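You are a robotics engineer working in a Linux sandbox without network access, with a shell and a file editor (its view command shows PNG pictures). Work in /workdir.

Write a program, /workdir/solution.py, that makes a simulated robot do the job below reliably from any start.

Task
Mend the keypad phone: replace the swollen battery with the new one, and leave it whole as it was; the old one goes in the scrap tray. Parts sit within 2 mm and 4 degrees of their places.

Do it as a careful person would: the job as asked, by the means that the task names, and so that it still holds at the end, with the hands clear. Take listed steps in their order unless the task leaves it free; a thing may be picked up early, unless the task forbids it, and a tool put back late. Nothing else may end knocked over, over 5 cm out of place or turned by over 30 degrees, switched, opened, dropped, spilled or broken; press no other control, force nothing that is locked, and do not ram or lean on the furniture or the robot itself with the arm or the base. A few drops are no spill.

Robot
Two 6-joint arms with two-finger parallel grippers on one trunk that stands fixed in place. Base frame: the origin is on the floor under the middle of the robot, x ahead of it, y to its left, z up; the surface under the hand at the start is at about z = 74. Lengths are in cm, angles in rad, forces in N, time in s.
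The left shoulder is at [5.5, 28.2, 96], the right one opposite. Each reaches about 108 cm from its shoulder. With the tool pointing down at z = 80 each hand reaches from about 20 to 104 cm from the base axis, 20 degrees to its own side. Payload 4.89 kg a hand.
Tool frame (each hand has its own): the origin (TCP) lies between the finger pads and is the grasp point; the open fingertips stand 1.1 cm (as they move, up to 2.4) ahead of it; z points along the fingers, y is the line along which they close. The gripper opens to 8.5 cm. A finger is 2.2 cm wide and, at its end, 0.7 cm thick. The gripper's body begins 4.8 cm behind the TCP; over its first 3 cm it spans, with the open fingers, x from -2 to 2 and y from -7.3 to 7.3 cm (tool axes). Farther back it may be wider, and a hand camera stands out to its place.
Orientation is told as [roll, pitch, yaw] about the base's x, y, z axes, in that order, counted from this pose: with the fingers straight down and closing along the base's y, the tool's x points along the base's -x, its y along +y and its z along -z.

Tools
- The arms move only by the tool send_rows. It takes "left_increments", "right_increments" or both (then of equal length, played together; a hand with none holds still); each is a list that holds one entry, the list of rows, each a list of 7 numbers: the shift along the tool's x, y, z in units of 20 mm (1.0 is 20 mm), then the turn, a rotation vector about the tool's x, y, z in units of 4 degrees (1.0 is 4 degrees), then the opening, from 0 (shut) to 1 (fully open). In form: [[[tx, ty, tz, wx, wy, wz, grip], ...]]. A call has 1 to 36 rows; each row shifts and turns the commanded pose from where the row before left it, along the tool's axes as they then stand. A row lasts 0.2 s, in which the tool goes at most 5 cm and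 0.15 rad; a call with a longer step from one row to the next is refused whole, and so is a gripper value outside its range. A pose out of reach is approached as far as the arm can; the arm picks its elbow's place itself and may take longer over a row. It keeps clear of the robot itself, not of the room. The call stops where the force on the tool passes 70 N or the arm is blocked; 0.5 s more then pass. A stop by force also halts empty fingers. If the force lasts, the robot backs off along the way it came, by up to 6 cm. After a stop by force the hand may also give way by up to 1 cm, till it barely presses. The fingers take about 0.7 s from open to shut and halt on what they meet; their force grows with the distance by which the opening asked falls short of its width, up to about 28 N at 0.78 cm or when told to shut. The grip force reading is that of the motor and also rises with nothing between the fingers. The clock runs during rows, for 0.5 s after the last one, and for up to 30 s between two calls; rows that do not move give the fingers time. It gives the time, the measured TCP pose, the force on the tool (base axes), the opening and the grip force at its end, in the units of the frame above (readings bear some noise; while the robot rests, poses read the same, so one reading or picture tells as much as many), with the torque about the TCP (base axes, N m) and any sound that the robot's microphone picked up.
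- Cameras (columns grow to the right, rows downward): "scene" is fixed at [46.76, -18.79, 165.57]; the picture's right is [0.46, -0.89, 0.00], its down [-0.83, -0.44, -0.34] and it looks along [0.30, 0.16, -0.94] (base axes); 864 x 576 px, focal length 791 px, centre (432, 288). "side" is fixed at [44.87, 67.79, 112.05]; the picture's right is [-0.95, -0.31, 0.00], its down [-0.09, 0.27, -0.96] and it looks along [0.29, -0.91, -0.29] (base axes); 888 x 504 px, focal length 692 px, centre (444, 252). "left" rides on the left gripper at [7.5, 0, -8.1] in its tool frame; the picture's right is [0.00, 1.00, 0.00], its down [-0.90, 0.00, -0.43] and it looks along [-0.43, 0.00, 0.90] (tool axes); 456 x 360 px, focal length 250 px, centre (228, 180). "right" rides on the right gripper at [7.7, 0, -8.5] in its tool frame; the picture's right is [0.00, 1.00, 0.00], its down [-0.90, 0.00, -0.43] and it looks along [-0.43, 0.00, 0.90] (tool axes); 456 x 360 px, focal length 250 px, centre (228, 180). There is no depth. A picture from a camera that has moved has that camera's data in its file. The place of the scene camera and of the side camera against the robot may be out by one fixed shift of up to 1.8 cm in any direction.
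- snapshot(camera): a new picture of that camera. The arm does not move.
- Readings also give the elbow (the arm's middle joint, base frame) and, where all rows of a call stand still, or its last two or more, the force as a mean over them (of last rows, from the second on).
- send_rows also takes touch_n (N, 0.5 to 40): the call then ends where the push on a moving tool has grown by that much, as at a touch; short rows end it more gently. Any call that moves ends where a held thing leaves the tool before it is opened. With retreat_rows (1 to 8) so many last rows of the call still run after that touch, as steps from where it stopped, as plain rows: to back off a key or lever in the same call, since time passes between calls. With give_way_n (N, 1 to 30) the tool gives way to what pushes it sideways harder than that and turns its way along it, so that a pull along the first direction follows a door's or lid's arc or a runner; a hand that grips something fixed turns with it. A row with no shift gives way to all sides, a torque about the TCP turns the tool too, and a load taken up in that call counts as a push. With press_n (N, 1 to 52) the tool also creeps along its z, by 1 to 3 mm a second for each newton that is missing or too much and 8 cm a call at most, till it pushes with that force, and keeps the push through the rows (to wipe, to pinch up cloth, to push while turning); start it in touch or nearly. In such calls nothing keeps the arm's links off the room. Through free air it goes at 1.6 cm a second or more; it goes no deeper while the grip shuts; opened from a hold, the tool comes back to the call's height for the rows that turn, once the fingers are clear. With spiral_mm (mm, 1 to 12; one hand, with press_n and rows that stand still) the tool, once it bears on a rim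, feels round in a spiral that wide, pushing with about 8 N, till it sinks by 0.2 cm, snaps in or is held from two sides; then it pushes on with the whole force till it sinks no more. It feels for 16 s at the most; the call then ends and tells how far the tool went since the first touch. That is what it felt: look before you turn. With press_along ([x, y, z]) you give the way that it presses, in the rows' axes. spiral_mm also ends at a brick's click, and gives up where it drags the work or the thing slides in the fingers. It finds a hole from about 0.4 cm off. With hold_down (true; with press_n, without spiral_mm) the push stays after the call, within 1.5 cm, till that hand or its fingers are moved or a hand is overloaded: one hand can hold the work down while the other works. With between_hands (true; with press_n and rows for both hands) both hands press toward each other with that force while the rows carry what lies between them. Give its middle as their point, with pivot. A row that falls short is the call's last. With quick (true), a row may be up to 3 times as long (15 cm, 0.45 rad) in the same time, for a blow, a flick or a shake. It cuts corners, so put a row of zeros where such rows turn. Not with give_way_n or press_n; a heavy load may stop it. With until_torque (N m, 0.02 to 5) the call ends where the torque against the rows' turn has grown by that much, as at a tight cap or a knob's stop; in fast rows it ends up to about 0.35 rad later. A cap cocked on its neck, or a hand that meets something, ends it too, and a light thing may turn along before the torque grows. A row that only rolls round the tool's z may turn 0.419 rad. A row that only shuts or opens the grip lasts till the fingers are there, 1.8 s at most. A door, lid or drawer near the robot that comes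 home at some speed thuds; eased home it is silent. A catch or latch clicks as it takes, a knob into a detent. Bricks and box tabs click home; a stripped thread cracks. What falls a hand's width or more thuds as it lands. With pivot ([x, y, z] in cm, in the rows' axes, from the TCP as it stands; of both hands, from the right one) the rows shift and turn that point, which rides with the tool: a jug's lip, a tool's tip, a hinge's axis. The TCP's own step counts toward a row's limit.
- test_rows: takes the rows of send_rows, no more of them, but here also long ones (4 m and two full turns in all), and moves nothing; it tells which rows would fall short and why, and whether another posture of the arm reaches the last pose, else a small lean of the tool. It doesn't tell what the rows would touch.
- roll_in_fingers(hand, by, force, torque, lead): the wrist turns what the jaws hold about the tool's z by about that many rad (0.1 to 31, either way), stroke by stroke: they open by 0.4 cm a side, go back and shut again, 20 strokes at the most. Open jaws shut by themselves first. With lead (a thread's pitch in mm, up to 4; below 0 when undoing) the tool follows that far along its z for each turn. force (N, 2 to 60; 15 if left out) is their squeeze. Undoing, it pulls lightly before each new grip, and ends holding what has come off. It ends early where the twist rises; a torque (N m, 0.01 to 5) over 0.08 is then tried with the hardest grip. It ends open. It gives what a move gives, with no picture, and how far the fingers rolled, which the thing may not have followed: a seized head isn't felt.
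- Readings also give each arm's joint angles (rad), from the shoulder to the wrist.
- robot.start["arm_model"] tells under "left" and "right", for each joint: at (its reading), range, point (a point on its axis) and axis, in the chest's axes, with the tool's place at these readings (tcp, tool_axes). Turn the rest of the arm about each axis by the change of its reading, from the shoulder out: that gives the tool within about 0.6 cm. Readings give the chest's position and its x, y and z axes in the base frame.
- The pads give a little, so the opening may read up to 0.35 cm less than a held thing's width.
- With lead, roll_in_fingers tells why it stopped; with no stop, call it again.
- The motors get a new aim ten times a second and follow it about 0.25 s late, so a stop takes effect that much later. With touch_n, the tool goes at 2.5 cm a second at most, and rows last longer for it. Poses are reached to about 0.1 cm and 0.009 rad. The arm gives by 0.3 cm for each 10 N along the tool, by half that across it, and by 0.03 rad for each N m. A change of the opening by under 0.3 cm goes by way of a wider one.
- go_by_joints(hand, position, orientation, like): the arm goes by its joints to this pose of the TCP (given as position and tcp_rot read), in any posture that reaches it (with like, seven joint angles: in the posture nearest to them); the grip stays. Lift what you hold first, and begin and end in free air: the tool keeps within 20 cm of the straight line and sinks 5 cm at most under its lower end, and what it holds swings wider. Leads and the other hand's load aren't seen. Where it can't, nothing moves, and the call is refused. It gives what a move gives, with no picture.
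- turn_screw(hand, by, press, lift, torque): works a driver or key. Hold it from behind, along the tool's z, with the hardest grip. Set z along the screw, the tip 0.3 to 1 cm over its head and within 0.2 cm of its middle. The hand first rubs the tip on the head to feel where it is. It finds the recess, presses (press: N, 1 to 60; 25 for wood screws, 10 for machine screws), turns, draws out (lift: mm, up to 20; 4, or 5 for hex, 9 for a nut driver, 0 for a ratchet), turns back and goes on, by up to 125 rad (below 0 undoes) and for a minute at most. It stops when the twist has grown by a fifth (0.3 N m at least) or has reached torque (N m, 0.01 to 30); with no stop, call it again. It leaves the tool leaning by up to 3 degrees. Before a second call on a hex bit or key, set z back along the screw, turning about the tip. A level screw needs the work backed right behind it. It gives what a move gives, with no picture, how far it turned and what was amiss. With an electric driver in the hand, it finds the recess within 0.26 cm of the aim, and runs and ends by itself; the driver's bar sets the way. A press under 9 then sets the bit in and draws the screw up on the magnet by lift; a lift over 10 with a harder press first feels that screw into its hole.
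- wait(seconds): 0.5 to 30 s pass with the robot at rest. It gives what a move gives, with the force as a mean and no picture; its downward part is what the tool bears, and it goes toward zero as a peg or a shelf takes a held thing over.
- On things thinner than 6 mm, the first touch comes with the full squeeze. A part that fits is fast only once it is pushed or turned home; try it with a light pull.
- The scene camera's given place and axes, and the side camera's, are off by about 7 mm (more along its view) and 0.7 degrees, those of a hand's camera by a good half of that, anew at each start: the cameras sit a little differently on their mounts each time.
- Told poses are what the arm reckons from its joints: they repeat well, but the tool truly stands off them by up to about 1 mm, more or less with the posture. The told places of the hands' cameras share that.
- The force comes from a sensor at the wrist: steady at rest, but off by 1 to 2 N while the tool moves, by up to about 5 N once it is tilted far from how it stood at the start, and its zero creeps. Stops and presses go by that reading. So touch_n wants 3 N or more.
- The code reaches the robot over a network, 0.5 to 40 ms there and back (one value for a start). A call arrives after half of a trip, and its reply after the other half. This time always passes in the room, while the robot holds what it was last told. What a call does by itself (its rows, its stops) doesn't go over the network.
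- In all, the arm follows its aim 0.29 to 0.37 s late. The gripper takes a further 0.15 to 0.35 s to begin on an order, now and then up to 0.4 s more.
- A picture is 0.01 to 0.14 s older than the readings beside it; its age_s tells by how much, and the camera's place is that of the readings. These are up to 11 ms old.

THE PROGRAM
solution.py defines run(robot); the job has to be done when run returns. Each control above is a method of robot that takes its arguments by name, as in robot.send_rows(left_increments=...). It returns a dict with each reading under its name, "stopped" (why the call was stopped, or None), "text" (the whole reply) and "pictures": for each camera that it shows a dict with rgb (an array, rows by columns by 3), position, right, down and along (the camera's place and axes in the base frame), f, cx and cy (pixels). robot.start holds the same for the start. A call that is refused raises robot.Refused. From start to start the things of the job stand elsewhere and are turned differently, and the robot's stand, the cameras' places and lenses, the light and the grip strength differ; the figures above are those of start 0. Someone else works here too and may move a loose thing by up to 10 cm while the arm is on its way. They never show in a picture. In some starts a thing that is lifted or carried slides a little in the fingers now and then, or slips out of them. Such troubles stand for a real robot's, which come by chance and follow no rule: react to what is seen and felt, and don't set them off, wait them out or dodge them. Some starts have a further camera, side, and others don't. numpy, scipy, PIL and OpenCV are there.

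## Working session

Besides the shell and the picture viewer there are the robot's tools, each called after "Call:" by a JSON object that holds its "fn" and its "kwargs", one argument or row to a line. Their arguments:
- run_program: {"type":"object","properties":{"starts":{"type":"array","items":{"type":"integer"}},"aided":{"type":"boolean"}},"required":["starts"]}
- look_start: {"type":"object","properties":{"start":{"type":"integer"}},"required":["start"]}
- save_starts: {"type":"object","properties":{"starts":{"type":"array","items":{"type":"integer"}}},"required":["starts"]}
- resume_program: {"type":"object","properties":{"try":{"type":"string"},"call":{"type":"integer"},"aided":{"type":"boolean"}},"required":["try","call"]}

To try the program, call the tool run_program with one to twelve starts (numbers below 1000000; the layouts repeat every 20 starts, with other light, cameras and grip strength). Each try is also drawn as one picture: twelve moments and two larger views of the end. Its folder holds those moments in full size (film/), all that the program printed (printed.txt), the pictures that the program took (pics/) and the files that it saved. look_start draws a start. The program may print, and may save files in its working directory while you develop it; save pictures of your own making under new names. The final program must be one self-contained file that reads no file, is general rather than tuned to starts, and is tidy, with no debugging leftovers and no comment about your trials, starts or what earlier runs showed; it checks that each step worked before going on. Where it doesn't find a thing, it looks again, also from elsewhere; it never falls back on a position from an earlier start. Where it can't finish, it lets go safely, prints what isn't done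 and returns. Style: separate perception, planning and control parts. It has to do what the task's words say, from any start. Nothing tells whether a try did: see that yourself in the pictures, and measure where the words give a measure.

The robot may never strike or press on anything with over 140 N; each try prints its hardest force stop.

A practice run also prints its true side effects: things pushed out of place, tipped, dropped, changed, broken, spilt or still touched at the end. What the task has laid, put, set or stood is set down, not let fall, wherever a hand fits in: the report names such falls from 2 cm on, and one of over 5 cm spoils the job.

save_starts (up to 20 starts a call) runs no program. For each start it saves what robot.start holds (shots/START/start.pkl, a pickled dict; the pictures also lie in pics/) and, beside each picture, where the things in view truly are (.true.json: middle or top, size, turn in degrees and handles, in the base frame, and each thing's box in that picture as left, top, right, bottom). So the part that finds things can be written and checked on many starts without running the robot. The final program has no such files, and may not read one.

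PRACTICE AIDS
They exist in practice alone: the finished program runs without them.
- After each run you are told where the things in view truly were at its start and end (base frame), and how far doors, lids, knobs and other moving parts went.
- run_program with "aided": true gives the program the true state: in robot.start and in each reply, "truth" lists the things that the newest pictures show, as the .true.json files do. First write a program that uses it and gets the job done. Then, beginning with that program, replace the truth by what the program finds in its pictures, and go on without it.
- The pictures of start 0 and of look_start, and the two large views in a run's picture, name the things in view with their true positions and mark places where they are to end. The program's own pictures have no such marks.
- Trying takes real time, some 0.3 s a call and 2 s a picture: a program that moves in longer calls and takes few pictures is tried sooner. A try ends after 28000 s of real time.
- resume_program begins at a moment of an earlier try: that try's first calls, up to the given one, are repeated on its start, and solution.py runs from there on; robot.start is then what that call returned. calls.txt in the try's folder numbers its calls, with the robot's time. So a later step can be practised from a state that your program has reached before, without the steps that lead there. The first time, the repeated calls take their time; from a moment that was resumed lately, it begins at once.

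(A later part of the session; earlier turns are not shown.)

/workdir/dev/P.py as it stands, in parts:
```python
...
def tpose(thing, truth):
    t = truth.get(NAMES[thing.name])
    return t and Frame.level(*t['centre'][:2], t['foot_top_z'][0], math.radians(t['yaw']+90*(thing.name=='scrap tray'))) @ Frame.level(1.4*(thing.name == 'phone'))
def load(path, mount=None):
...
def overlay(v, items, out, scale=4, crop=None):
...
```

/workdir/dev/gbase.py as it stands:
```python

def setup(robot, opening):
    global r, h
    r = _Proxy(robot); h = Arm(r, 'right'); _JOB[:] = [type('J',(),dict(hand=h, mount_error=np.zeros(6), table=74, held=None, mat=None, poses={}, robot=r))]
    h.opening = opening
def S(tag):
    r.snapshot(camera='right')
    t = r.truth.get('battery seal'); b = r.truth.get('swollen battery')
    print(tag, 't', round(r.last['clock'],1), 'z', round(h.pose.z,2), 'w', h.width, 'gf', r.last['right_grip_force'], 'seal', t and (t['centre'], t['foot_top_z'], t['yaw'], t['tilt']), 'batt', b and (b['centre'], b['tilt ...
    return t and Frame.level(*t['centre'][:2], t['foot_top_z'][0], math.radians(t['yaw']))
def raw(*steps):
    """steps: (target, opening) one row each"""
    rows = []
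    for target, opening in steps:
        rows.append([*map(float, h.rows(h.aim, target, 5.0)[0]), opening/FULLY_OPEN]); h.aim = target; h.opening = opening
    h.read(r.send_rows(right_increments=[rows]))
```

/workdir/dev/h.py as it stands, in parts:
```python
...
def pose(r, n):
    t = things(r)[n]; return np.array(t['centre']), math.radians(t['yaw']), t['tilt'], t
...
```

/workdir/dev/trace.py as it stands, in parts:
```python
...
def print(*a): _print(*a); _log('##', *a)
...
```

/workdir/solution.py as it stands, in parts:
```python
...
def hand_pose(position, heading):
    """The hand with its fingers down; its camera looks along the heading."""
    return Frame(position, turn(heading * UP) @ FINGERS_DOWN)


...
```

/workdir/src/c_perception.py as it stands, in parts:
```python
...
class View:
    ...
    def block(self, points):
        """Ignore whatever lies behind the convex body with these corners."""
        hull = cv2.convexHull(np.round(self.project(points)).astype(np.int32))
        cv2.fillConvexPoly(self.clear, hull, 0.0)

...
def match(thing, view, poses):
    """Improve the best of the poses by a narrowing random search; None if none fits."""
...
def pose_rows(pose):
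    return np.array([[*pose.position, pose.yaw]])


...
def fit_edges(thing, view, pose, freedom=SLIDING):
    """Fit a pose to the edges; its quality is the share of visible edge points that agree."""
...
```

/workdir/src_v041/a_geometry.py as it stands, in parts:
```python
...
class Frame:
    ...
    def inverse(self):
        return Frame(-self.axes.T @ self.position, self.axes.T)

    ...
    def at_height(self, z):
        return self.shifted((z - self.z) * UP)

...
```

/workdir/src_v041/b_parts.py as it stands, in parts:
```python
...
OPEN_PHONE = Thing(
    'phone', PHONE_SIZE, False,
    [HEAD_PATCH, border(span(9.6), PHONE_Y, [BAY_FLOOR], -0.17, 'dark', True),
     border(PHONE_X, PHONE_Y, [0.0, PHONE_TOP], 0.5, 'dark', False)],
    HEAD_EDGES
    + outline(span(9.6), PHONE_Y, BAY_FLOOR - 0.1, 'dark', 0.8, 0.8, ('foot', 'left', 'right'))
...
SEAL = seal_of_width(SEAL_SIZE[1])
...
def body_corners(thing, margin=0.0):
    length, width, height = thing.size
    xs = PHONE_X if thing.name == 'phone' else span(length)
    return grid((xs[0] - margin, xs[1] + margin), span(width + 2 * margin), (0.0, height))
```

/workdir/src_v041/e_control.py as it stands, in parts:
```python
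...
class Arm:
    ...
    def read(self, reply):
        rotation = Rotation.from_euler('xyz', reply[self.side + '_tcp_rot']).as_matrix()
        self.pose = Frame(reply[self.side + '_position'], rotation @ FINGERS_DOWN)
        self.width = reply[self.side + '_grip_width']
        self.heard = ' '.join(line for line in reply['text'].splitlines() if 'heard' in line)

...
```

Call:
{"fn": "resume_program", "kwargs": {
  "try": "048_start15",
  "call": 57,
  "aided": true
}}

```text
start 15: the program ran to its end; ended at 159 s after 46 calls; force stops 0; side effects: none; picture: runs/050_start15/film.png
truly, at the start (base frame, cm): keypad phone middle [58.2, -9.8, 75.0], turned -159.0 degrees; new battery middle [63.6, 9.1, 75.6], turned -122.0 degrees; yellow back cover middle [56.9, -10.3, 75.5], turned -159.0 degrees; scrap top [62.5, -22.0, 74.4], turned -90.0 degrees; tool housing middle [65.5, 25.0, 79.0], turned -90.0 degrees; battery board middle [63.6, 9.1, 74.6], turned -122.0 degrees; winding rod middle [65.6, 31.9, 79.2], turned -90.0 degrees; knurled chuck nut middle [59.0, 28.5, 75.3], turned -90.0 degrees; collet middle [52.5, 25.0, 75.1], turned -90.0 degrees; grey parts board middle [56.0, 28.5, 75.4], turned -90.0 degrees; nose piece middle [46.2, 25.0, 75.6], turned -90.0 degrees; chuck body middle [52.5, 32.0, 75.4], turned -90.0 degrees; scrap tray middle [62.5, -22.0, 75.2], turned -90.0 degrees; leaflet middle [87.6, -10.4, 87.3], turned -91.0 degrees; ball bearing middle [46.2, 32.0, 75.5], turned -90.0 degrees; leaflet middle [83.4, 43.5, 87.3], turned -90.0 degrees
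truly, at the end (base frame, cm): keypad phone middle [58.3, -9.8, 75.0], turned -159.0 degrees; new battery middle [63.6, 9.1, 75.6], turned -122.0 degrees; battery seal middle [56.9, -10.3, 75.6], turned 110.0 degrees; yellow back cover middle [51.6, -1.2, 74.5], turned -159.0 degrees; scrap top [62.5, -22.0, 74.4], turned -90.0 degrees; scrap tray middle [62.5, -22.0, 75.2], turned -90.0 degrees; battery board middle [63.6, 9.1, 74.6], turned -122.0 degrees; leaflet middle [87.6, -10.4, 87.3], turned -91.0 degrees; ball bearing middle [46.2, 32.0, 75.5], turned -90.0 degrees; chuck body middle [52.5, 32.0, 75.4], turned -90.0 degrees; collet middle [52.5, 25.0, 75.1], turned -90.0 degrees; tool housing middle [65.5, 25.0, 79.0], turned -90.0 degrees; winding rod middle [65.6, 31.9, 79.2], turned -90.0 degrees; nose piece middle [46.2, 25.0, 75.6], turned -90.0 degrees; grey parts board middle [56.0, 28.5, 75.4], turned -90.0 degrees; knurled chuck nut middle [59.0, 28.5, 75.3], turned -90.0 degrees
start t 112.1 z 76.18 w 7.53 gf 0.0 seal ([56.9, -10.3, 75.6], [75.2, 76.1], 111.0, 0) batt None 
6.2 (6.24, 0.5) up True t 115.8 z 78.81 w 6.24 gf 0.8 seal ([56.9, -10.3, 78.0], [77.4, 78.5], 111.0, 1) batt ([56.9, -10.2, 75.5], 0) 
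   wait True t 117.3 z 78.58 w 6.24 gf 0.1 seal ([56.9, -10.3, 77.5], [77.0, 78.0], 110.0, 1) batt ([56.9, -10.2, 75.5], 0) 
   down True t 120.7 z 76.2 w 7.56 gf 0.0 seal ([56.9, -10.3, 75.6], [75.2, 76.1], 110.0, 0) batt None 
6.25 (6.29, 0.8) up True t 125.3 z 78.75 w 6.29 gf 0.4 seal ([56.9, -10.2, 77.7], [77.2, 78.2], 110.0, 0) batt ([56.9, -10.2, 75.5], 0) 
   wait True t 126.5 z 78.65 w 6.29 gf 0.3 seal ([56.9, -10.2, 77.6], [77.1, 78.1], 110.0, 1) batt ([56.9, -10.2, 75.5], 0) 
   down True t 130.1 z 76.16 w 7.56 gf 0.1 seal ([57.0, -10.3, 75.6], [75.2, 76.1], 110.0, 0) batt None 
6.15 (6.29, 2.8) up True t 134.7 z 78.75 w 6.21 gf 0.7 seal ([57.0, -10.2, 78.2], [77.7, 78.7], 110.0, 0) batt ([56.9, -10.2, 75.5], 0) 
   wait True t 136.2 z 78.64 w 6.21 gf 0.6 seal ([57.0, -10.2, 78.1], [77.6, 78.5], 110.0, 0) batt ([56.9, -10.2, 75.5], 0) 
   down True t 139.5 z 76.22 w 7.48 gf 0.1 seal ([56.9, -10.3, 75.6], [75.2, 76.1], 110.0, 0) batt None 
6.2 (6.21, 1.0) up True t 144.1 z 78.81 w 6.21 gf 0.4 seal ([56.9, -10.3, 78.2], [77.8, 78.7], 110.0, 0) batt ([56.9, -10.2, 75.5], 0) 
   wait True t 145.6 z 78.67 w 6.21 gf 0.9 seal ([56.9, -10.3, 78.1], [77.6, 78.6], 110.0, 1) batt ([56.9, -10.2, 75.5], 0) 
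   down True t 149.0 z 76.13 w 7.48 gf 0.1 seal ([56.9, -10.3, 75.6], [75.2, 76.1], 110.0, 0) batt None 
6.1 (6.13, 1.3) up True t 153.6 z 78.82 w 6.13 gf 0.3 seal ([57.0, -10.3, 77.5], [76.8, 78.1], 110.0, 3) batt ([56.9, -10.2, 75.5], 0) 
   wait True t 155.1 z 78.71 w 6.16 gf 1.3 seal ([57.0, -10.3, 76.7], [76.2, 77.3], 110.0, 2) batt ([56.9, -10.2, 75.5], 0) 
   down True t 158.4 z 76.17 w 7.56 gf 0.0 seal ([56.9, -10.3, 75.6], [75.2, 76.1], 110.0, 0) batt None
```

```bash
cd /workdir; ls shots | head -30 | tr '\n' ' '; python3 - <<'E'
import json,glob,math
for s in range(20):
    fs=glob.glob(f'/workdir/shots/{s}/pics/*scene*.true.json')+glob.glob(f'/workdir/shots/{s}/*scene*.true.json')
    if not fs: print(s,'none'); continue
    t=json.load(open(fs[0])); t=t.get('things',t) if isinstance(t,dict) else t
    T={x['name']:x for x in t}
    o=[]
    for k in ('keypad phone','new battery','scrap tray'):
        x=T.get(k)
        if x: c=x['centre']; o.append(f"{k[:6]} {c[0]:.0f},{c[1]:.0f} y{x['yaw']:.0f} d{math.hypot(c[0]-5.5,c[1]+28.2):.0f}")
    print(s,' | '.join(o))
E
cat > dev/g3.py <<'E'
def run(robot):
    setup(robot, 8.5)
    print(robot.start['text'])
    for x, y, z, hd in ((77.2, 19.8, 81, 61), (77.2, 19.8, 78, 61), (77.2, 19.8, 81, -119), (77.2, 19.8, 81, 0), (77.2, 19.8, 81, 120), (77.2,19.8,81,-60)):
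        rows = [[*map(float, q), 1.0] for q in h.rows(h.aim, hand_pose([x,y,z], math.radians(hd)), 4.0)]
        print(x, y, z, hd, robot.test_rows(right_increments=[rows])['text'][:600])
    print(robot.start.get('arm_model'))
E
cat src/*.py dev/trace.py dev/gbase.py dev/g3.py > solution.py
```

```text
0 1 10 11 12 13 14 15 16 17 18 19 2 3 4 5 6 7 8 9 0 keypad 70,-8 y-107 d68 | new ba 75,8 y-95 d79 | scrap  78,-27 y-90 d72
1 keypad 65,-8 y-67 d63 | new ba 64,9 y-108 d69 | scrap  72,-22 y-90 d67
2 keypad 74,3 y-120 d75 | new ba 77,20 y-119 d86 | scrap  78,-12 y-90 d74
3 keypad 69,-4 y-117 d68 | new ba 63,11 y-71 d69 | scrap  72,-22 y-90 d67
4 keypad 80,-11 y-79 d76 | new ba 74,3 y-104 d76 | scrap  78,-27 y-90 d72
5 keypad 72,-6 y-81 d71 | new ba 78,10 y-97 d82 | scrap  78,-22 y-90 d72
6 keypad 63,-3 y-145 d63 | new ba 51,15 y-127 d63 | scrap  62,-17 y-90 d58
7 keypad 71,6 y-113 d74 | new ba 73,20 y-108 d83 | scrap  78,-12 y-90 d74
8 keypad 71,12 y-62 d77 | new ba 65,27 y-71 d81 | scrap  72,-7 y-90 d70
9 keypad 65,14 y-88 d73 | new ba 78,24 y-103 d89 | scrap  79,4 y74 d80
10 keypad 62,-9 y-110 d60 | new ba 56,8 y-101 d62 | scrap  62,-27 y-90 d57
11 keypad 59,13 y-78 d68 | new ba 73,24 y-78 d85 | scrap  68,-7 y-90 d66
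12 keypad 73,-9 y-101 d70 | new ba 61,11 y-118 d68 | scrap  61,-8 y-179 d59
13 keypad 76,-1 y-98 d76 | new ba 65,16 y-117 d74 | scrap  78,-17 y-90 d73
14 keypad 77,3 y-126 d78 | new ba 70,21 y-103 d81 | scrap  78,-12 y-90 d74
15 keypad 58,-10 y-159 d56 | new ba 64,9 y-122 d69 | scrap  62,-22 y-90 d57
16 keypad 66,3 y-104 d69 | new ba 79,12 y-58 d84 | scrap  78,-22 y-90 d72
17 keypad 48,15 y-91 d60 | new ba 61,15 y-119 d70 | scrap  62,-17 y-90 d58
18 keypad 68,2 y-109 d69 | new ba 65,17 y-92 d74 | scrap  72,-17 y-90 d68
19 keypad 66,-10 y-141 d63 | new ba 59,5 y-119 d63 | scrap  68,-27 y-90 d62
```

Call:
{"fn": "resume_program", "kwargs": {
  "try": "048_start2",
  "call": 77,
  "aided": false
}}

```text
start 2: the program ran to its end; ended at 138 s after 6 calls; force stops 0; side effects: none; picture: runs/051_start2/film.png
truly, at the start (base frame, cm): keypad phone middle [73.6, 3.0, 75.0], turned -120.0 degrees; new battery middle [77.2, 19.8, 75.6], turned -119.0 degrees; yellow back cover middle [72.9, 1.8, 75.5], turned -120.0 degrees; scrap top [77.5, -12.0, 74.4], turned -90.0 degrees; nose piece middle [61.2, 35.0, 75.6], turned -90.0 degrees; ball bearing middle [61.2, 42.0, 75.5], turned -90.0 degrees; chuck body middle [67.5, 42.0, 75.4], turned -90.0 degrees; tool housing middle [80.5, 35.0, 79.0], turned -90.0 degrees; grey parts board middle [71.0, 38.5, 75.4], turned -90.0 degrees; knurled chuck nut middle [74.0, 38.5, 75.3], turned -90.0 degrees; winding rod middle [80.6, 41.9, 79.2], turned -90.0 degrees; battery board middle [77.2, 19.8, 74.6], turned -119.0 degrees; scrap tray middle [77.5, -12.0, 75.2], turned -90.0 degrees
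truly, at the end (base frame, cm): keypad phone middle [73.7, 3.0, 75.0], turned -120.0 degrees; new battery middle [77.2, 19.8, 75.6], turned -119.0 degrees; battery seal middle [62.5, 6.1, 75.5], turned 149.0 degrees; yellow back cover middle [62.5, 6.2, 74.5], turned -120.0 degrees; swollen battery middle [77.5, -11.9, 74.7], turned 90.0 degrees; scrap top [77.5, -12.0, 74.4], turned -90.0 degrees; battery board middle [77.2, 19.8, 74.6], turned -119.0 degrees; tool housing middle [80.5, 35.0, 79.0], turned -90.0 degrees; knurled chuck nut middle [74.0, 38.5, 75.3], turned -90.0 degrees; grey parts board middle [71.0, 38.5, 75.4], turned -90.0 degrees; nose piece middle [61.2, 35.0, 75.6], turned -90.0 degrees; winding rod middle [80.6, 41.9, 79.2], turned -90.0 degrees; chuck body middle [67.5, 42.0, 75.4], turned -90.0 degrees; scrap tray middle [77.5, -12.0, 75.2], turned -90.0 degrees; leaflet middle [100.6, -2.6, 87.3], turned -88.0 degrees; ball bearing middle [61.2, 42.0, 75.5], turned -90.0 degrees
 short: row 4, 9, 15 (row 4: joint 3 at its end (1 is at the shoulder); short by 0.3 cm and 0.07 rad; no clear posture reaches the last pose from here; it does with the tool turned by [0.454, -0.262, 0.0] rad about the base axes)
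77.2 19.8 81 0 right hand would fall short: row 2, 4, 6 (row 2: joint 3 at its end (1 is at the shoulder); short by 0.6 cm and 0.14 rad; no clear posture reaches the last pose from here; it does with the tool turned by [0.367, -0.367, 0.0] rad about the base axes)
77.2 19.8 81 120 right hand would fall short: row 2, 4, 6, 8 (row 2: joint 3 at its end (1 is at the shoulder); short by 0.3 cm and 0.07 rad; no clear posture reaches the last pose from here; it does with the tool turned by [0.262, -0.454, 0.0] rad about the base axes)
77.2 19.8 81 -60 right hand would fall short: row 3, 7, 12 (row 3: joint 3 at its end (1 is at the shoulder); short by 0.3 cm and 0.07 rad; no clear posture reaches the last pose from here; it does with the tool turned by [0.506, -0.14, 0.0] rad about the base axes)
{'left': {'at': [-0.03264, 0.22934, 0.0, 1.69838, 1.92772, 1.57062, -0.03246], 'range': [[-2.96706, 2.96706], [-1.65806, 1.95477], [0.0, 0.0], [0.03491, 2.86234], [-1.15192, 4.76475], [-2.96706, 2.96706], [-3.05433, 3.05433]], 'point': [[6.0, 42.0, 0.0], [6.45, 28.21, 0.0], [6.45, 28.21, 0.0], [15.68, 41.61, 41.39], [52.39, 42.81, 27.69], [52.8, 30.12, 27.69], [62.8, 30.44, 17.69]], 'axis': [[0.0, 0.0, -1.0], [-0.0326, 0.9995, 0.0], [0.0, 0.0, 0.0], [-0.0326, 0.9995, 0.0], [0.0326, -0.9995, 0.0], [0.9995, 0.0326, 0.0001], [-0.0001, 0.0003, 1.0]], 'slides': [False, False, False, False, False, False, False], 'tcp': [62.8, 30.44, 3.49], 'tool_axes': [[-1.0, -0.0001, -0.0001], [-0.0001, 1.0, -0.0003], [0.0001, -0.0003, -1.0]]}, 'right': {'at': [0.27245, 0.13439, 0.0, 1.68634, 1.82143, 1.5701, 0.27279], 'range': [[-2.96706, 2.96706], [-1.65806, 1.95477], [0.0, 0.0], [0.03491, 2.86234], [-1.15192, 4.76475], [-2.96706, 2.96706], [-3.05433, 3.05433]], 'point': [[6.0, -42.0, 0.0], [2.29, -28.71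, 0.0], [2.29, -28.71, 0.0], [11.3, -39.79, 42.12], [47.88, -29.57, 32.42], [44.46, -17.34, 32.42], [54.1, -14.64, 22.43]], 'axis': [[0.0, 0.0, 1.0], [-0.269, 0.9631, 0.0], [0.0, 0.0, 0.0], [-0.269, 0.9631, 0.0], [0.269, -0.9631, 0.0], [-0.9631, -0.269, -0.0008], [0.0005, 0.0009, -1.0]], 'slides': [False, False, False, False, False, False, False], 'tcp': [54.11, -14.63, 8.23], 'tool_axes': [[-1.0, 0.0003, -0.0005], [0.0003, 1.0, 0.0009], [0.0005, 0.0009, -1.0]]}}
```

```bash
cd /workdir; head -30 runs/051_start2/printed.txt | cut -c1-420
```

```text
clock: 138.2
left_position: [44.96, 51.97, 102.1]
left_tcp_rot: [0.003, 0.0, -0.002]
left_force: [-0.1, -0.1, -0.8]
left_ft_torque: [0.01, -0.01, 0.01]
left_grip_width: 1.0
left_grip_force: 0.0
left_joint angles: [-0.588, -0.23, 0.0, 2.087, 1.859, 1.574, -0.59]
left_elbow: [-1.69, 35.99, 137.39]
right_position: [77.48, 16.29, 80.95]
right_tcp_rot: [-0.005, -0.002, 0.923]
right_force: [0.3, -0.1, 0.9]
right_ft_torque: [0.0, 0.04, -0.01]
right_grip_width: 8.52
right_grip_force: 0.0
right_joint angles: [0.539, 1.449, 0.0, 0.023, 1.473, 1.576, -0.384]
right_elbow: [41.78, -19.7, 101.2]
right hand out of reach, approached as far as the arm can: row 8 (row 8: joint 3 at its end (1 is at the shoulder); short by 0.7 cm and 0.017 rad)
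right joints allow a turn about the tool's z of: [3.316, -2.618]
chest position: [0.0, -0.01, 95.99]
chest axes: [[1.0, 0.0001, -0.0001], [-0.0001, 1.0, 0.0], [0.0001, 0.0, 1.0]]
77.2 19.8 81 61 right hand would fall short: row 1, 2 (row 1: joint 3 at its end (1 is at the shoulder); short by 1.5 cm and 0.052 rad; no clear posture reaches the last pose from here; it does with the tool turned by [0.454, -0.262, 0.0] rad about the base axes)
77.2 19.8 78 61 right hand would fall short: row 1, 2 (row 1: joint 3 at its end (1 is at the shoulder); short by 1.8 cm and 0.052 rad; no clear posture reaches the last pose from here; it does with the tool turned by [0.454, -0.262, 0.0] rad about the base axes)
77.2 19.8 81 -119 right hand would fall short: row 4, 9, 15 (row 4: joint 3 at its end (1 is at the shoulder); short by 0.3 cm and 0.07 rad; no clear posture reaches the last pose from here; it does with the tool turned by [0.454, -0.262, 0.0] rad about the base axes)
77.2 19.8 81 0 right hand would fall short: row 2, 4, 6 (row 2: joint 3 at its end (1 is at the shoulder); short by 0.6 cm and 0.14 rad; no clear posture reaches the last pose from here; it does with the tool turned by [0.367, -0.367, 0.0] rad about the base axes)
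77.2 19.8 81 120 right hand would fall short: row 2, 4, 6, 8 (row 2: joint 3 at its end (1 is at the shoulder); short by 0.3 cm and 0.07 rad; no clear posture reaches the last pose from here; it does with the tool turned by [0.262, -0.454, 0.0] rad about the base axes)
77.2 19.8 81 -60 right hand would fall short: row 3, 7, 12 (row 3: joint 3 at its end (1 is at the shoulder); short by 0.3 cm and 0.07 rad; no clear posture reaches the last pose from here; it does with the tool turned by [0.506, -0.14, 0.0] rad about the base axes)
{'left': {'at': [-0.03264, 0.22934, 0.0, 1.69838, 1.92772, 1.57062, -0.03246], 'range': [[-2.96706, 2.96706], [-1.65806, 1.95477], [0.0, 0.0], [0.03491, 2.86234], [-1.15192, 4.76475], [-2.96706, 2.96706], [-3.05433, 3.05433]], 'point': [[6.0, 42.0, 0.0], [6.45, 28.21, 0.0], [6.45, 28.21, 0.0], [15.68, 41.61, 41.39], [52.39, 42.81, 27.69], [52.8, 30.12, 27.69], [62.8, 30.44, 17.69]], 'axis': [[0.0, 0.0, -1.0], [-0.032
```

```bash
cd /workdir; cat > /tmp/v1.py <<'E'
exec(open('/workdir/dev/P.py').read())
ims=[]
for r,n,th in (('048_start15',75,SEAL),('048_start15',82,OPEN_PHONE),('048_start19',48,SEAL),('041_start15',51,SEAL)):
    v,d=load(f'/workdir/runs/{r}/s{n:03d}.pkl')
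    T=tpose(th,d['truth']); g=d['P'][th.name]
    if th is OPEN_PHONE: v.block(tpose(SEAL,d['truth'])(body_corners(SEAL,0.15)))
    rough=match(th,v,pose_rows(g))
    f=fit_edges(th,v,rough.at_height(T.z)); f2=fit_edges(th,v,T)
    print(r,n,'rough',T.inverse()(rough.position),math.degrees(rough.yaw-T.yaw),'fit',T.inverse()(f.pose.position),f.quality,'fromtruth',T.inverse()(f2.pose.position),f2.quality)
    im=overlay(v,[(th,f.pose)],None,4,15); ims.append(cv2.resize(im,(640,int(640*im.shape[0]/im.shape[1]))))
h=max(i.shape[0] for i in ims); ims=[cv2.copyMakeBorder(i,0,h-i.shape[0],0,0,0) for i in ims]
cv2.imwrite('/tmp/o.png',np.vstack([np.hstack(ims[:2]),np.hstack(ims[2:])]))
E
python3 /tmp/v1.py
```

```text
048_start15 75 rough [ 0.263 -0.091  0.015] -0.4210869861516204 fit [ 0.323 -0.004  0.   ] 0.8055555555555556 fromtruth [0.034 0.    0.   ] 1.0
048_start15 82 rough [-0.116 -0.727  0.015] -4.386540056293339 fit [ 0.01  -0.583  0.   ] 0.3592233009708738 fromtruth [0.021 0.015 0.   ] 1.0
048_start19 48 rough [-0.065 -0.028 -0.115] -0.44391242803438863 fit [-0.109 -0.122  0.   ] 0.8888888888888888 fromtruth [-0.109 -0.122  0.   ] 0.8888888888888888
041_start15 51 rough [ 0.186 -0.116  0.155] 0.3116891420966418 fit [ 0.235 -0.021  0.   ] 0.8055555555555556 fromtruth [-0.044 -0.023  0.   ] 1.0
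```

View /tmp/o.png

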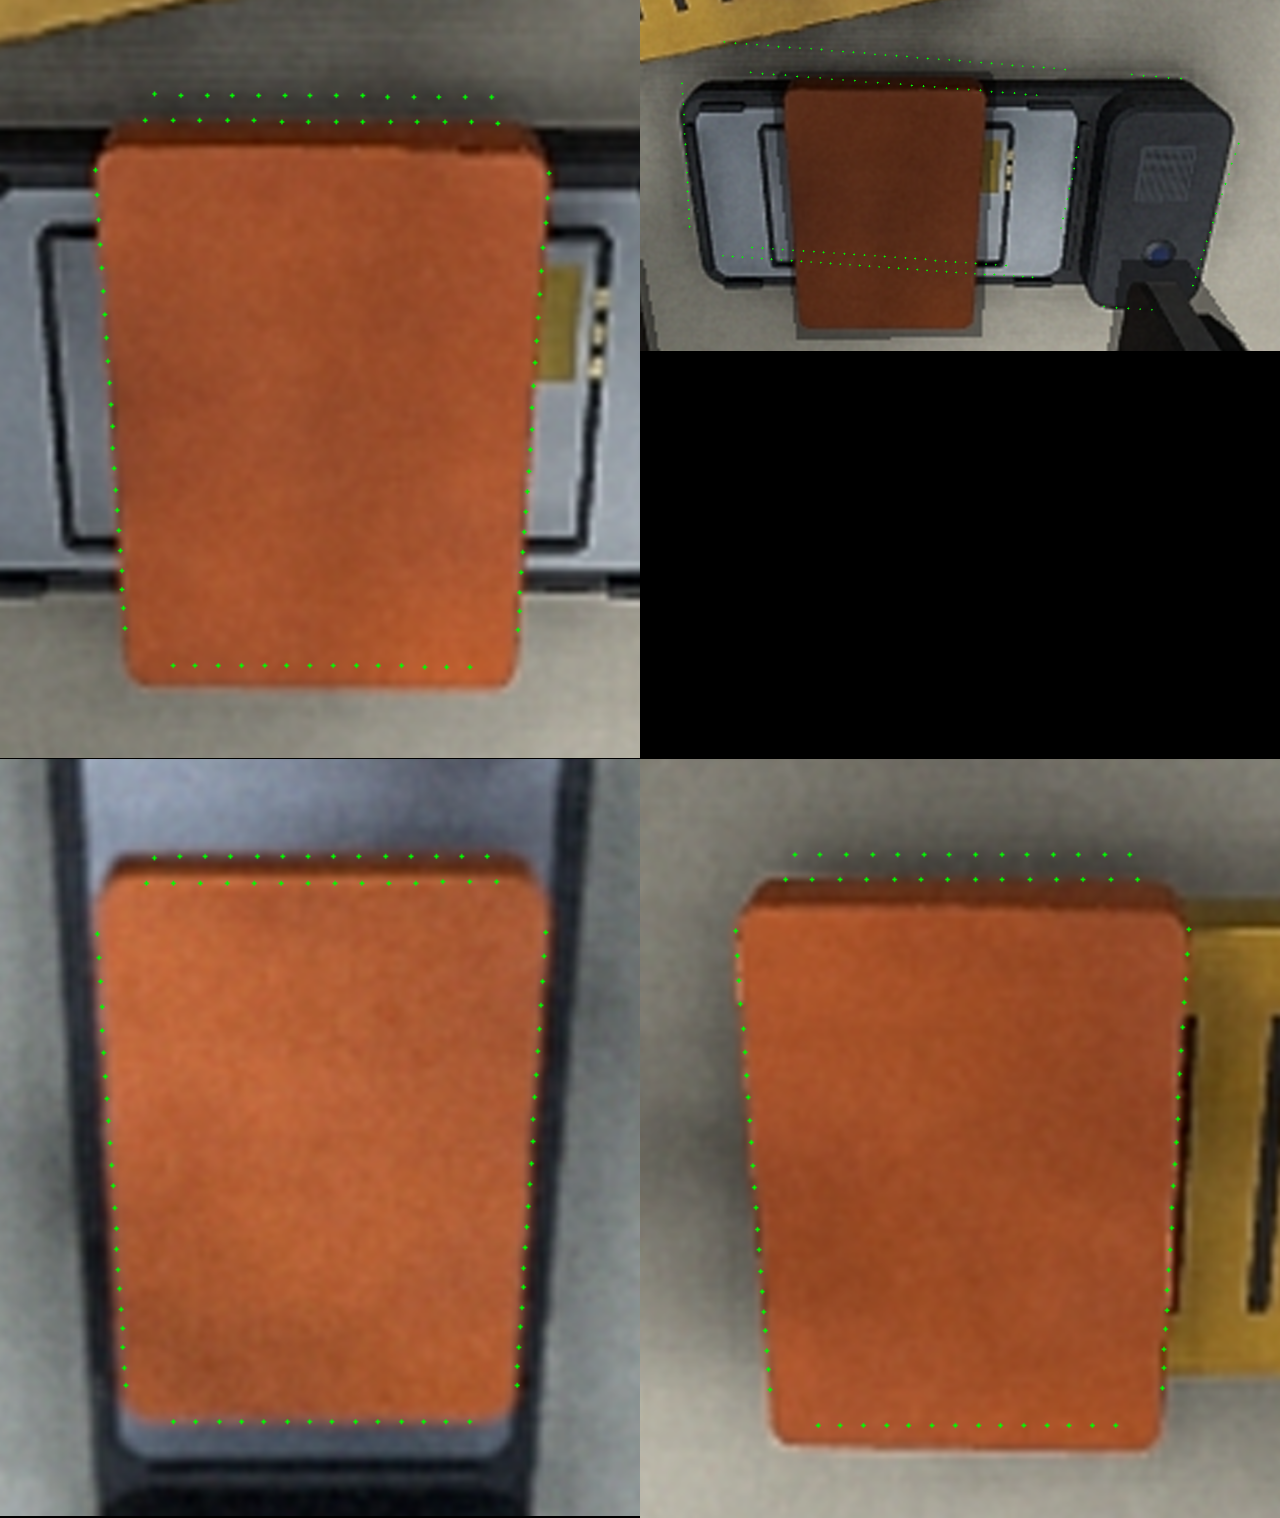

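```bash
cd /workdir && wc -l src/*.py && cat src/a_geometry.py src/b_parts.py
```

```text
  105 src/a_geometry.py
  143 src/b_parts.py
  328 src/c_perception.py
  160 src/d_planning.py
  104 src/e_control.py
  483 src/f_job.py
 1323 total
"""Replace the swollen battery of a keypad phone.

The left hand holds the phone down while the right one pulls the back cover off and lays it
on the mat. The rubber seal comes out with the old battery stuck in it; both are set on the
cover, where the seal is lifted off the battery. The old battery goes to the scrap tray, and
the new battery, the seal and the cover go into the phone in that order.

Lengths are in cm, angles in rad, forces in N.
"""
import math
from collections import namedtuple

import cv2
import numpy as np
from scipy.optimize import least_squares
from scipy.spatial.transform import Rotation

# ======================================================================================
# Geometry
# ======================================================================================

UP = np.array([0.0, 0.0, 1.0])
FINGERS_DOWN = np.diag([-1.0, 1.0, -1.0])
FULLY_OPEN = 8.5
TABLE_HEIGHT = 74.0


def turn(vector):
    return Rotation.from_rotvec(vector).as_matrix()


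def turn_vector(matrix):
    return Rotation.from_matrix(matrix).as_rotvec()


def wrap(angle, period=2 * math.pi):
    return (angle + period / 2) % period - period / 2


class Frame:
    """A rigid pose. `a @ b` chains two poses, `a(points)` maps points out of the frame."""

    def __init__(self, position, axes):
        self.position = np.array(position, float)
        self.axes = np.array(axes, float)

    @classmethod
    def level(cls, x=0.0, y=0.0, z=0.0, yaw=0.0):
        return cls([x, y, z], turn(yaw * UP))

    def __matmul__(self, other):
        return Frame(self(other.position), self.axes @ other.axes)

    def __call__(self, points):
        return np.asarray(points) @ self.axes.T + self.position

    def inverse(self):
        return Frame(-self.axes.T @ self.position, self.axes.T)

    def shifted(self, offset):
        return Frame(self.position + offset, self.axes)

    def at_height(self, z):
        return self.shifted((z - self.z) * UP)

    def levelled(self, z):
        return Frame.level(*self.position[:2], z, self.yaw)

    def distance(self, other):
        """Distance in the plane of the table."""
        return float(np.linalg.norm((self.position - other.position)[:2]))

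    @property
    def z(self):
        return float(self.position[2])

    @property
    def yaw(self):
        return math.atan2(self.axes[1, 0], self.axes[0, 0])

    @property
    def tilt(self):
        return math.acos(min(1.0, abs(self.axes[2, 2])))


def fingertip_reach(opening):
    """How far the fingertips stand ahead of the TCP; the finger links swing on an arc."""
    return math.sqrt(5.715 ** 2 - (opening / 2 - 0.49) ** 2) - 3.245


def grid(xs, ys, zs):
    return np.array([[x, y, z] for x in xs for y in ys for z in zs], float)


def finger_hulls(opening):
    """Corner points, in the tool frame, that enclose each finger and its links."""
    tip, inner = fingertip_reach(opening), opening / 2
    pad = grid((-1.25, 1.25), (inner - 0.1, inner + 1.0), (tip + 0.2, tip - 4.0))
    base = grid((-1.5, 1.5), (inner - 0.1, inner + 1.6), (tip - 3.8, tip - 6.0))
    knuckle = grid((-1.5, 1.5), (inner + 1.4, inner + 3.1), (tip - 4.7, tip - 6.0))
    root = grid((-2.1, 2.1), (0.8, 7.0), (-6.6, -7.2))
    parts = [pad, np.vstack([base, knuckle]), np.vstack([knuckle, base[1::2], root])]
    return [part * [1, side, 1] for part in parts for side in (-1, 1)]


# ======================================================================================
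# The things of the job
#
# A thing's frame lies in the middle of its underside, with x running from the phone's
# head to its foot. The phone's own frame lies under the middle of its battery bay.
# ======================================================================================

# Points that show (or do not show) a colour; they find a thing roughly. The points come
# in layers of height, and it is enough if one layer agrees.
Patch = namedtuple('Patch', 'layers colour present')
# Points along an edge of a face that is `colour`; they place a thing exactly. An edge
# with a wall of the same colour below it is seen at the wall's foot from that side.
Edge = namedtuple('Edge', 'points outward wall colour')
Thing = namedtuple('Thing', 'name size symmetric patches edges')

SIDES = {'head': (-1, 0), 'foot': (1, 0), 'left': (0, 1), 'right': (0, -1)}


def area(xs, ys, z, colour, present=True, count=5):
    points = grid(np.linspace(*xs, count + 1), np.linspace(*ys, count), [z])
    return Patch([points], colour, present)


def border(xs, ys, zs, margin, colour, present):
    """A ring of points around a rectangle; a negative margin puts it inside."""
    xs, ys = (xs[0] - margin, xs[1] + margin), (ys[0] - margin, ys[1] + margin)
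    layers = [np.vstack([grid(np.linspace(*xs, 9)[1:-1], ys, [z]),
                         grid(xs, np.linspace(*ys, 7)[1:-1], [z])]) for z in zs]
    return Patch(layers, colour, present)


def outline(xs, ys, z, colour, wall=0.0, corner=0.2, sides=tuple(SIDES)):
    edges = []
    for side in sides:
        nx, ny = SIDES[side]
        low, high = ys if nx else xs
        inset = min(corner, (high - low) / 2)
        run = np.linspace(low + inset, high - inset, 1 + int((high - low - 2 * inset) / 0.25))
        points = grid([xs[nx > 0]], run, [z]) if nx else grid(run, [ys[ny > 0]], [z])
        edges.append(Edge(points, np.array([nx, ny, 0.0]), wall, colour))
    return edges


def span(length):
    return -length / 2, length / 2


def plain_patches(size, colour):
    """Patches for a box that is all of one colour."""
    xs, ys, top = span(size[0]), span(size[1]), size[2]
    return [area(span(size[0] * 0.7), span(size[1] * 0.7), top, colour),
            border(xs, ys, [top], -0.3, colour, True),
            border(xs, ys, [0.0, top], 0.4, colour, False)]


COVER_SIZE = (9.6, 5.4, 1.05)
SEAL_SIZE = (6.3, 4.3, 0.9)
BATTERY_SIZE = (5.6, 3.6, 0.6)
TRAY_SIZE = (13.0, 11.0, 2.4)
TRAY_FLOOR = 0.4
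PEDESTAL_HEIGHT = 1.3
BAY_FLOOR = 1.0
BAY_RIM = 0.2
PHONE_TOP = BAY_FLOOR + COVER_SIZE[2]
PHONE_SIZE = (12.4, 5.4, PHONE_TOP)
PHONE_X, PHONE_Y = (-7.6, 4.8), span(5.4)
HEAD_X = (-7.6, -4.8)
CONTACT_X, CONTACT_Y = (-2.73, -1.99), (-1.56, -0.07)


def stripe_edges(z):
    return [edge for x in range(-3, 4)
            for edge in outline((x - 0.12, x + 0.12), span(3.6), z, 'dark')]


def battery_contact():
    return area((CONTACT_X[0] + 0.2, CONTACT_X[1] - 0.2), (CONTACT_Y[0] + 0.2, CONTACT_Y[1] - 0.2),
                BATTERY_SIZE[2], 'yellow', count=3)


HEAD_PATCH = area((-7.2, -5.2), span(4.4), PHONE_TOP, 'dark')
HEAD_EDGES = outline(HEAD_X, PHONE_Y, PHONE_TOP - 0.1, 'dark', PHONE_TOP - 0.2, 0.8,
                     ('head', 'left', 'right'))

CLOSED_PHONE = Thing(
    'phone', PHONE_SIZE, False,
    [area(span(7.0), span(4.0), PHONE_TOP, 'yellow'), HEAD_PATCH,
     border(span(9.6), PHONE_Y, [PHONE_TOP], -0.3, 'yellow', True),
     border(span(9.6), PHONE_Y, [BAY_FLOOR, PHONE_TOP], 0.4, 'yellow', False)],
    stripe_edges(PHONE_TOP) + HEAD_EDGES
    + outline(span(9.6), PHONE_Y, PHONE_TOP - 0.1, 'yellow', 0.95, 0.8, ('left', 'right')))

OPEN_PHONE = Thing(
    'phone', PHONE_SIZE, False,
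    [HEAD_PATCH, border(span(9.6), PHONE_Y, [BAY_FLOOR], -0.17, 'dark', True),
     border(PHONE_X, PHONE_Y, [0.0, PHONE_TOP], 0.5, 'dark', False)],
    HEAD_EDGES
    + outline(span(9.6), PHONE_Y, BAY_FLOOR - 0.1, 'dark', 0.8, 0.8, ('foot', 'left', 'right'))
    + outline(span(8.86), span(4.63), BAY_FLOOR, 'light', 0.0, 1.2, ('head', 'left', 'right')))

COVER = Thing(
    'back cover', COVER_SIZE, True, plain_patches(COVER_SIZE, 'yellow'),
    stripe_edges(COVER_SIZE[2])
    + outline(span(9.6), span(5.4), COVER_SIZE[2] - 0.1, 'yellow', 0.95, 0.8))


def seal_of_width(width):
    """The seal is soft: between the fingers it is as narrow as their opening."""
    length, _, height = SEAL_SIZE
    return Thing('seal', (length, width, height), True,
                 plain_patches((length, width, height), 'orange'),
                 outline(span(length), span(width), height - 0.1, 'orange', height - 0.1, 0.5))


SEAL = seal_of_width(SEAL_SIZE[1])

NEW_BATTERY = Thing(
    'new battery', BATTERY_SIZE, False,
    [battery_contact(), border(span(5.6), span(3.6), [0.6], -0.3, 'blue', True),
     border(span(5.6), span(3.6), [0.6], 0.4, 'blue', False)],
    outline(span(5.47), span(3.47), 0.6, 'blue')
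    + outline(CONTACT_X, CONTACT_Y, 0.6, 'yellow'))

OLD_BATTERY = Thing(
    'old battery', BATTERY_SIZE, False,
    [battery_contact(), area((-1.4, 2.0), span(2.0), 0.6, 'stain'),
     area((-2.6, -2.2), (0.3, 1.5), 0.6, 'grey', count=3),
     area((-1.7, 2.4), span(2.8), 0.6, 'grey')],
    outline(CONTACT_X, CONTACT_Y, 0.6, 'yellow'))

TRAY = Thing(
    'scrap tray', TRAY_SIZE, True, plain_patches(TRAY_SIZE, 'red'),
    outline(span(13.0), span(11.0), TRAY_SIZE[2] - 0.1, 'red', 1.5, 1.2))

LOOSE_PARTS = (COVER.name, SEAL.name, NEW_BATTERY.name, OLD_BATTERY.name)


def body_corners(thing, margin=0.0):
    length, width, height = thing.size
    xs = PHONE_X if thing.name == 'phone' else span(length)
    return grid((xs[0] - margin, xs[1] + margin), span(width + 2 * margin), (0.0, height))
```

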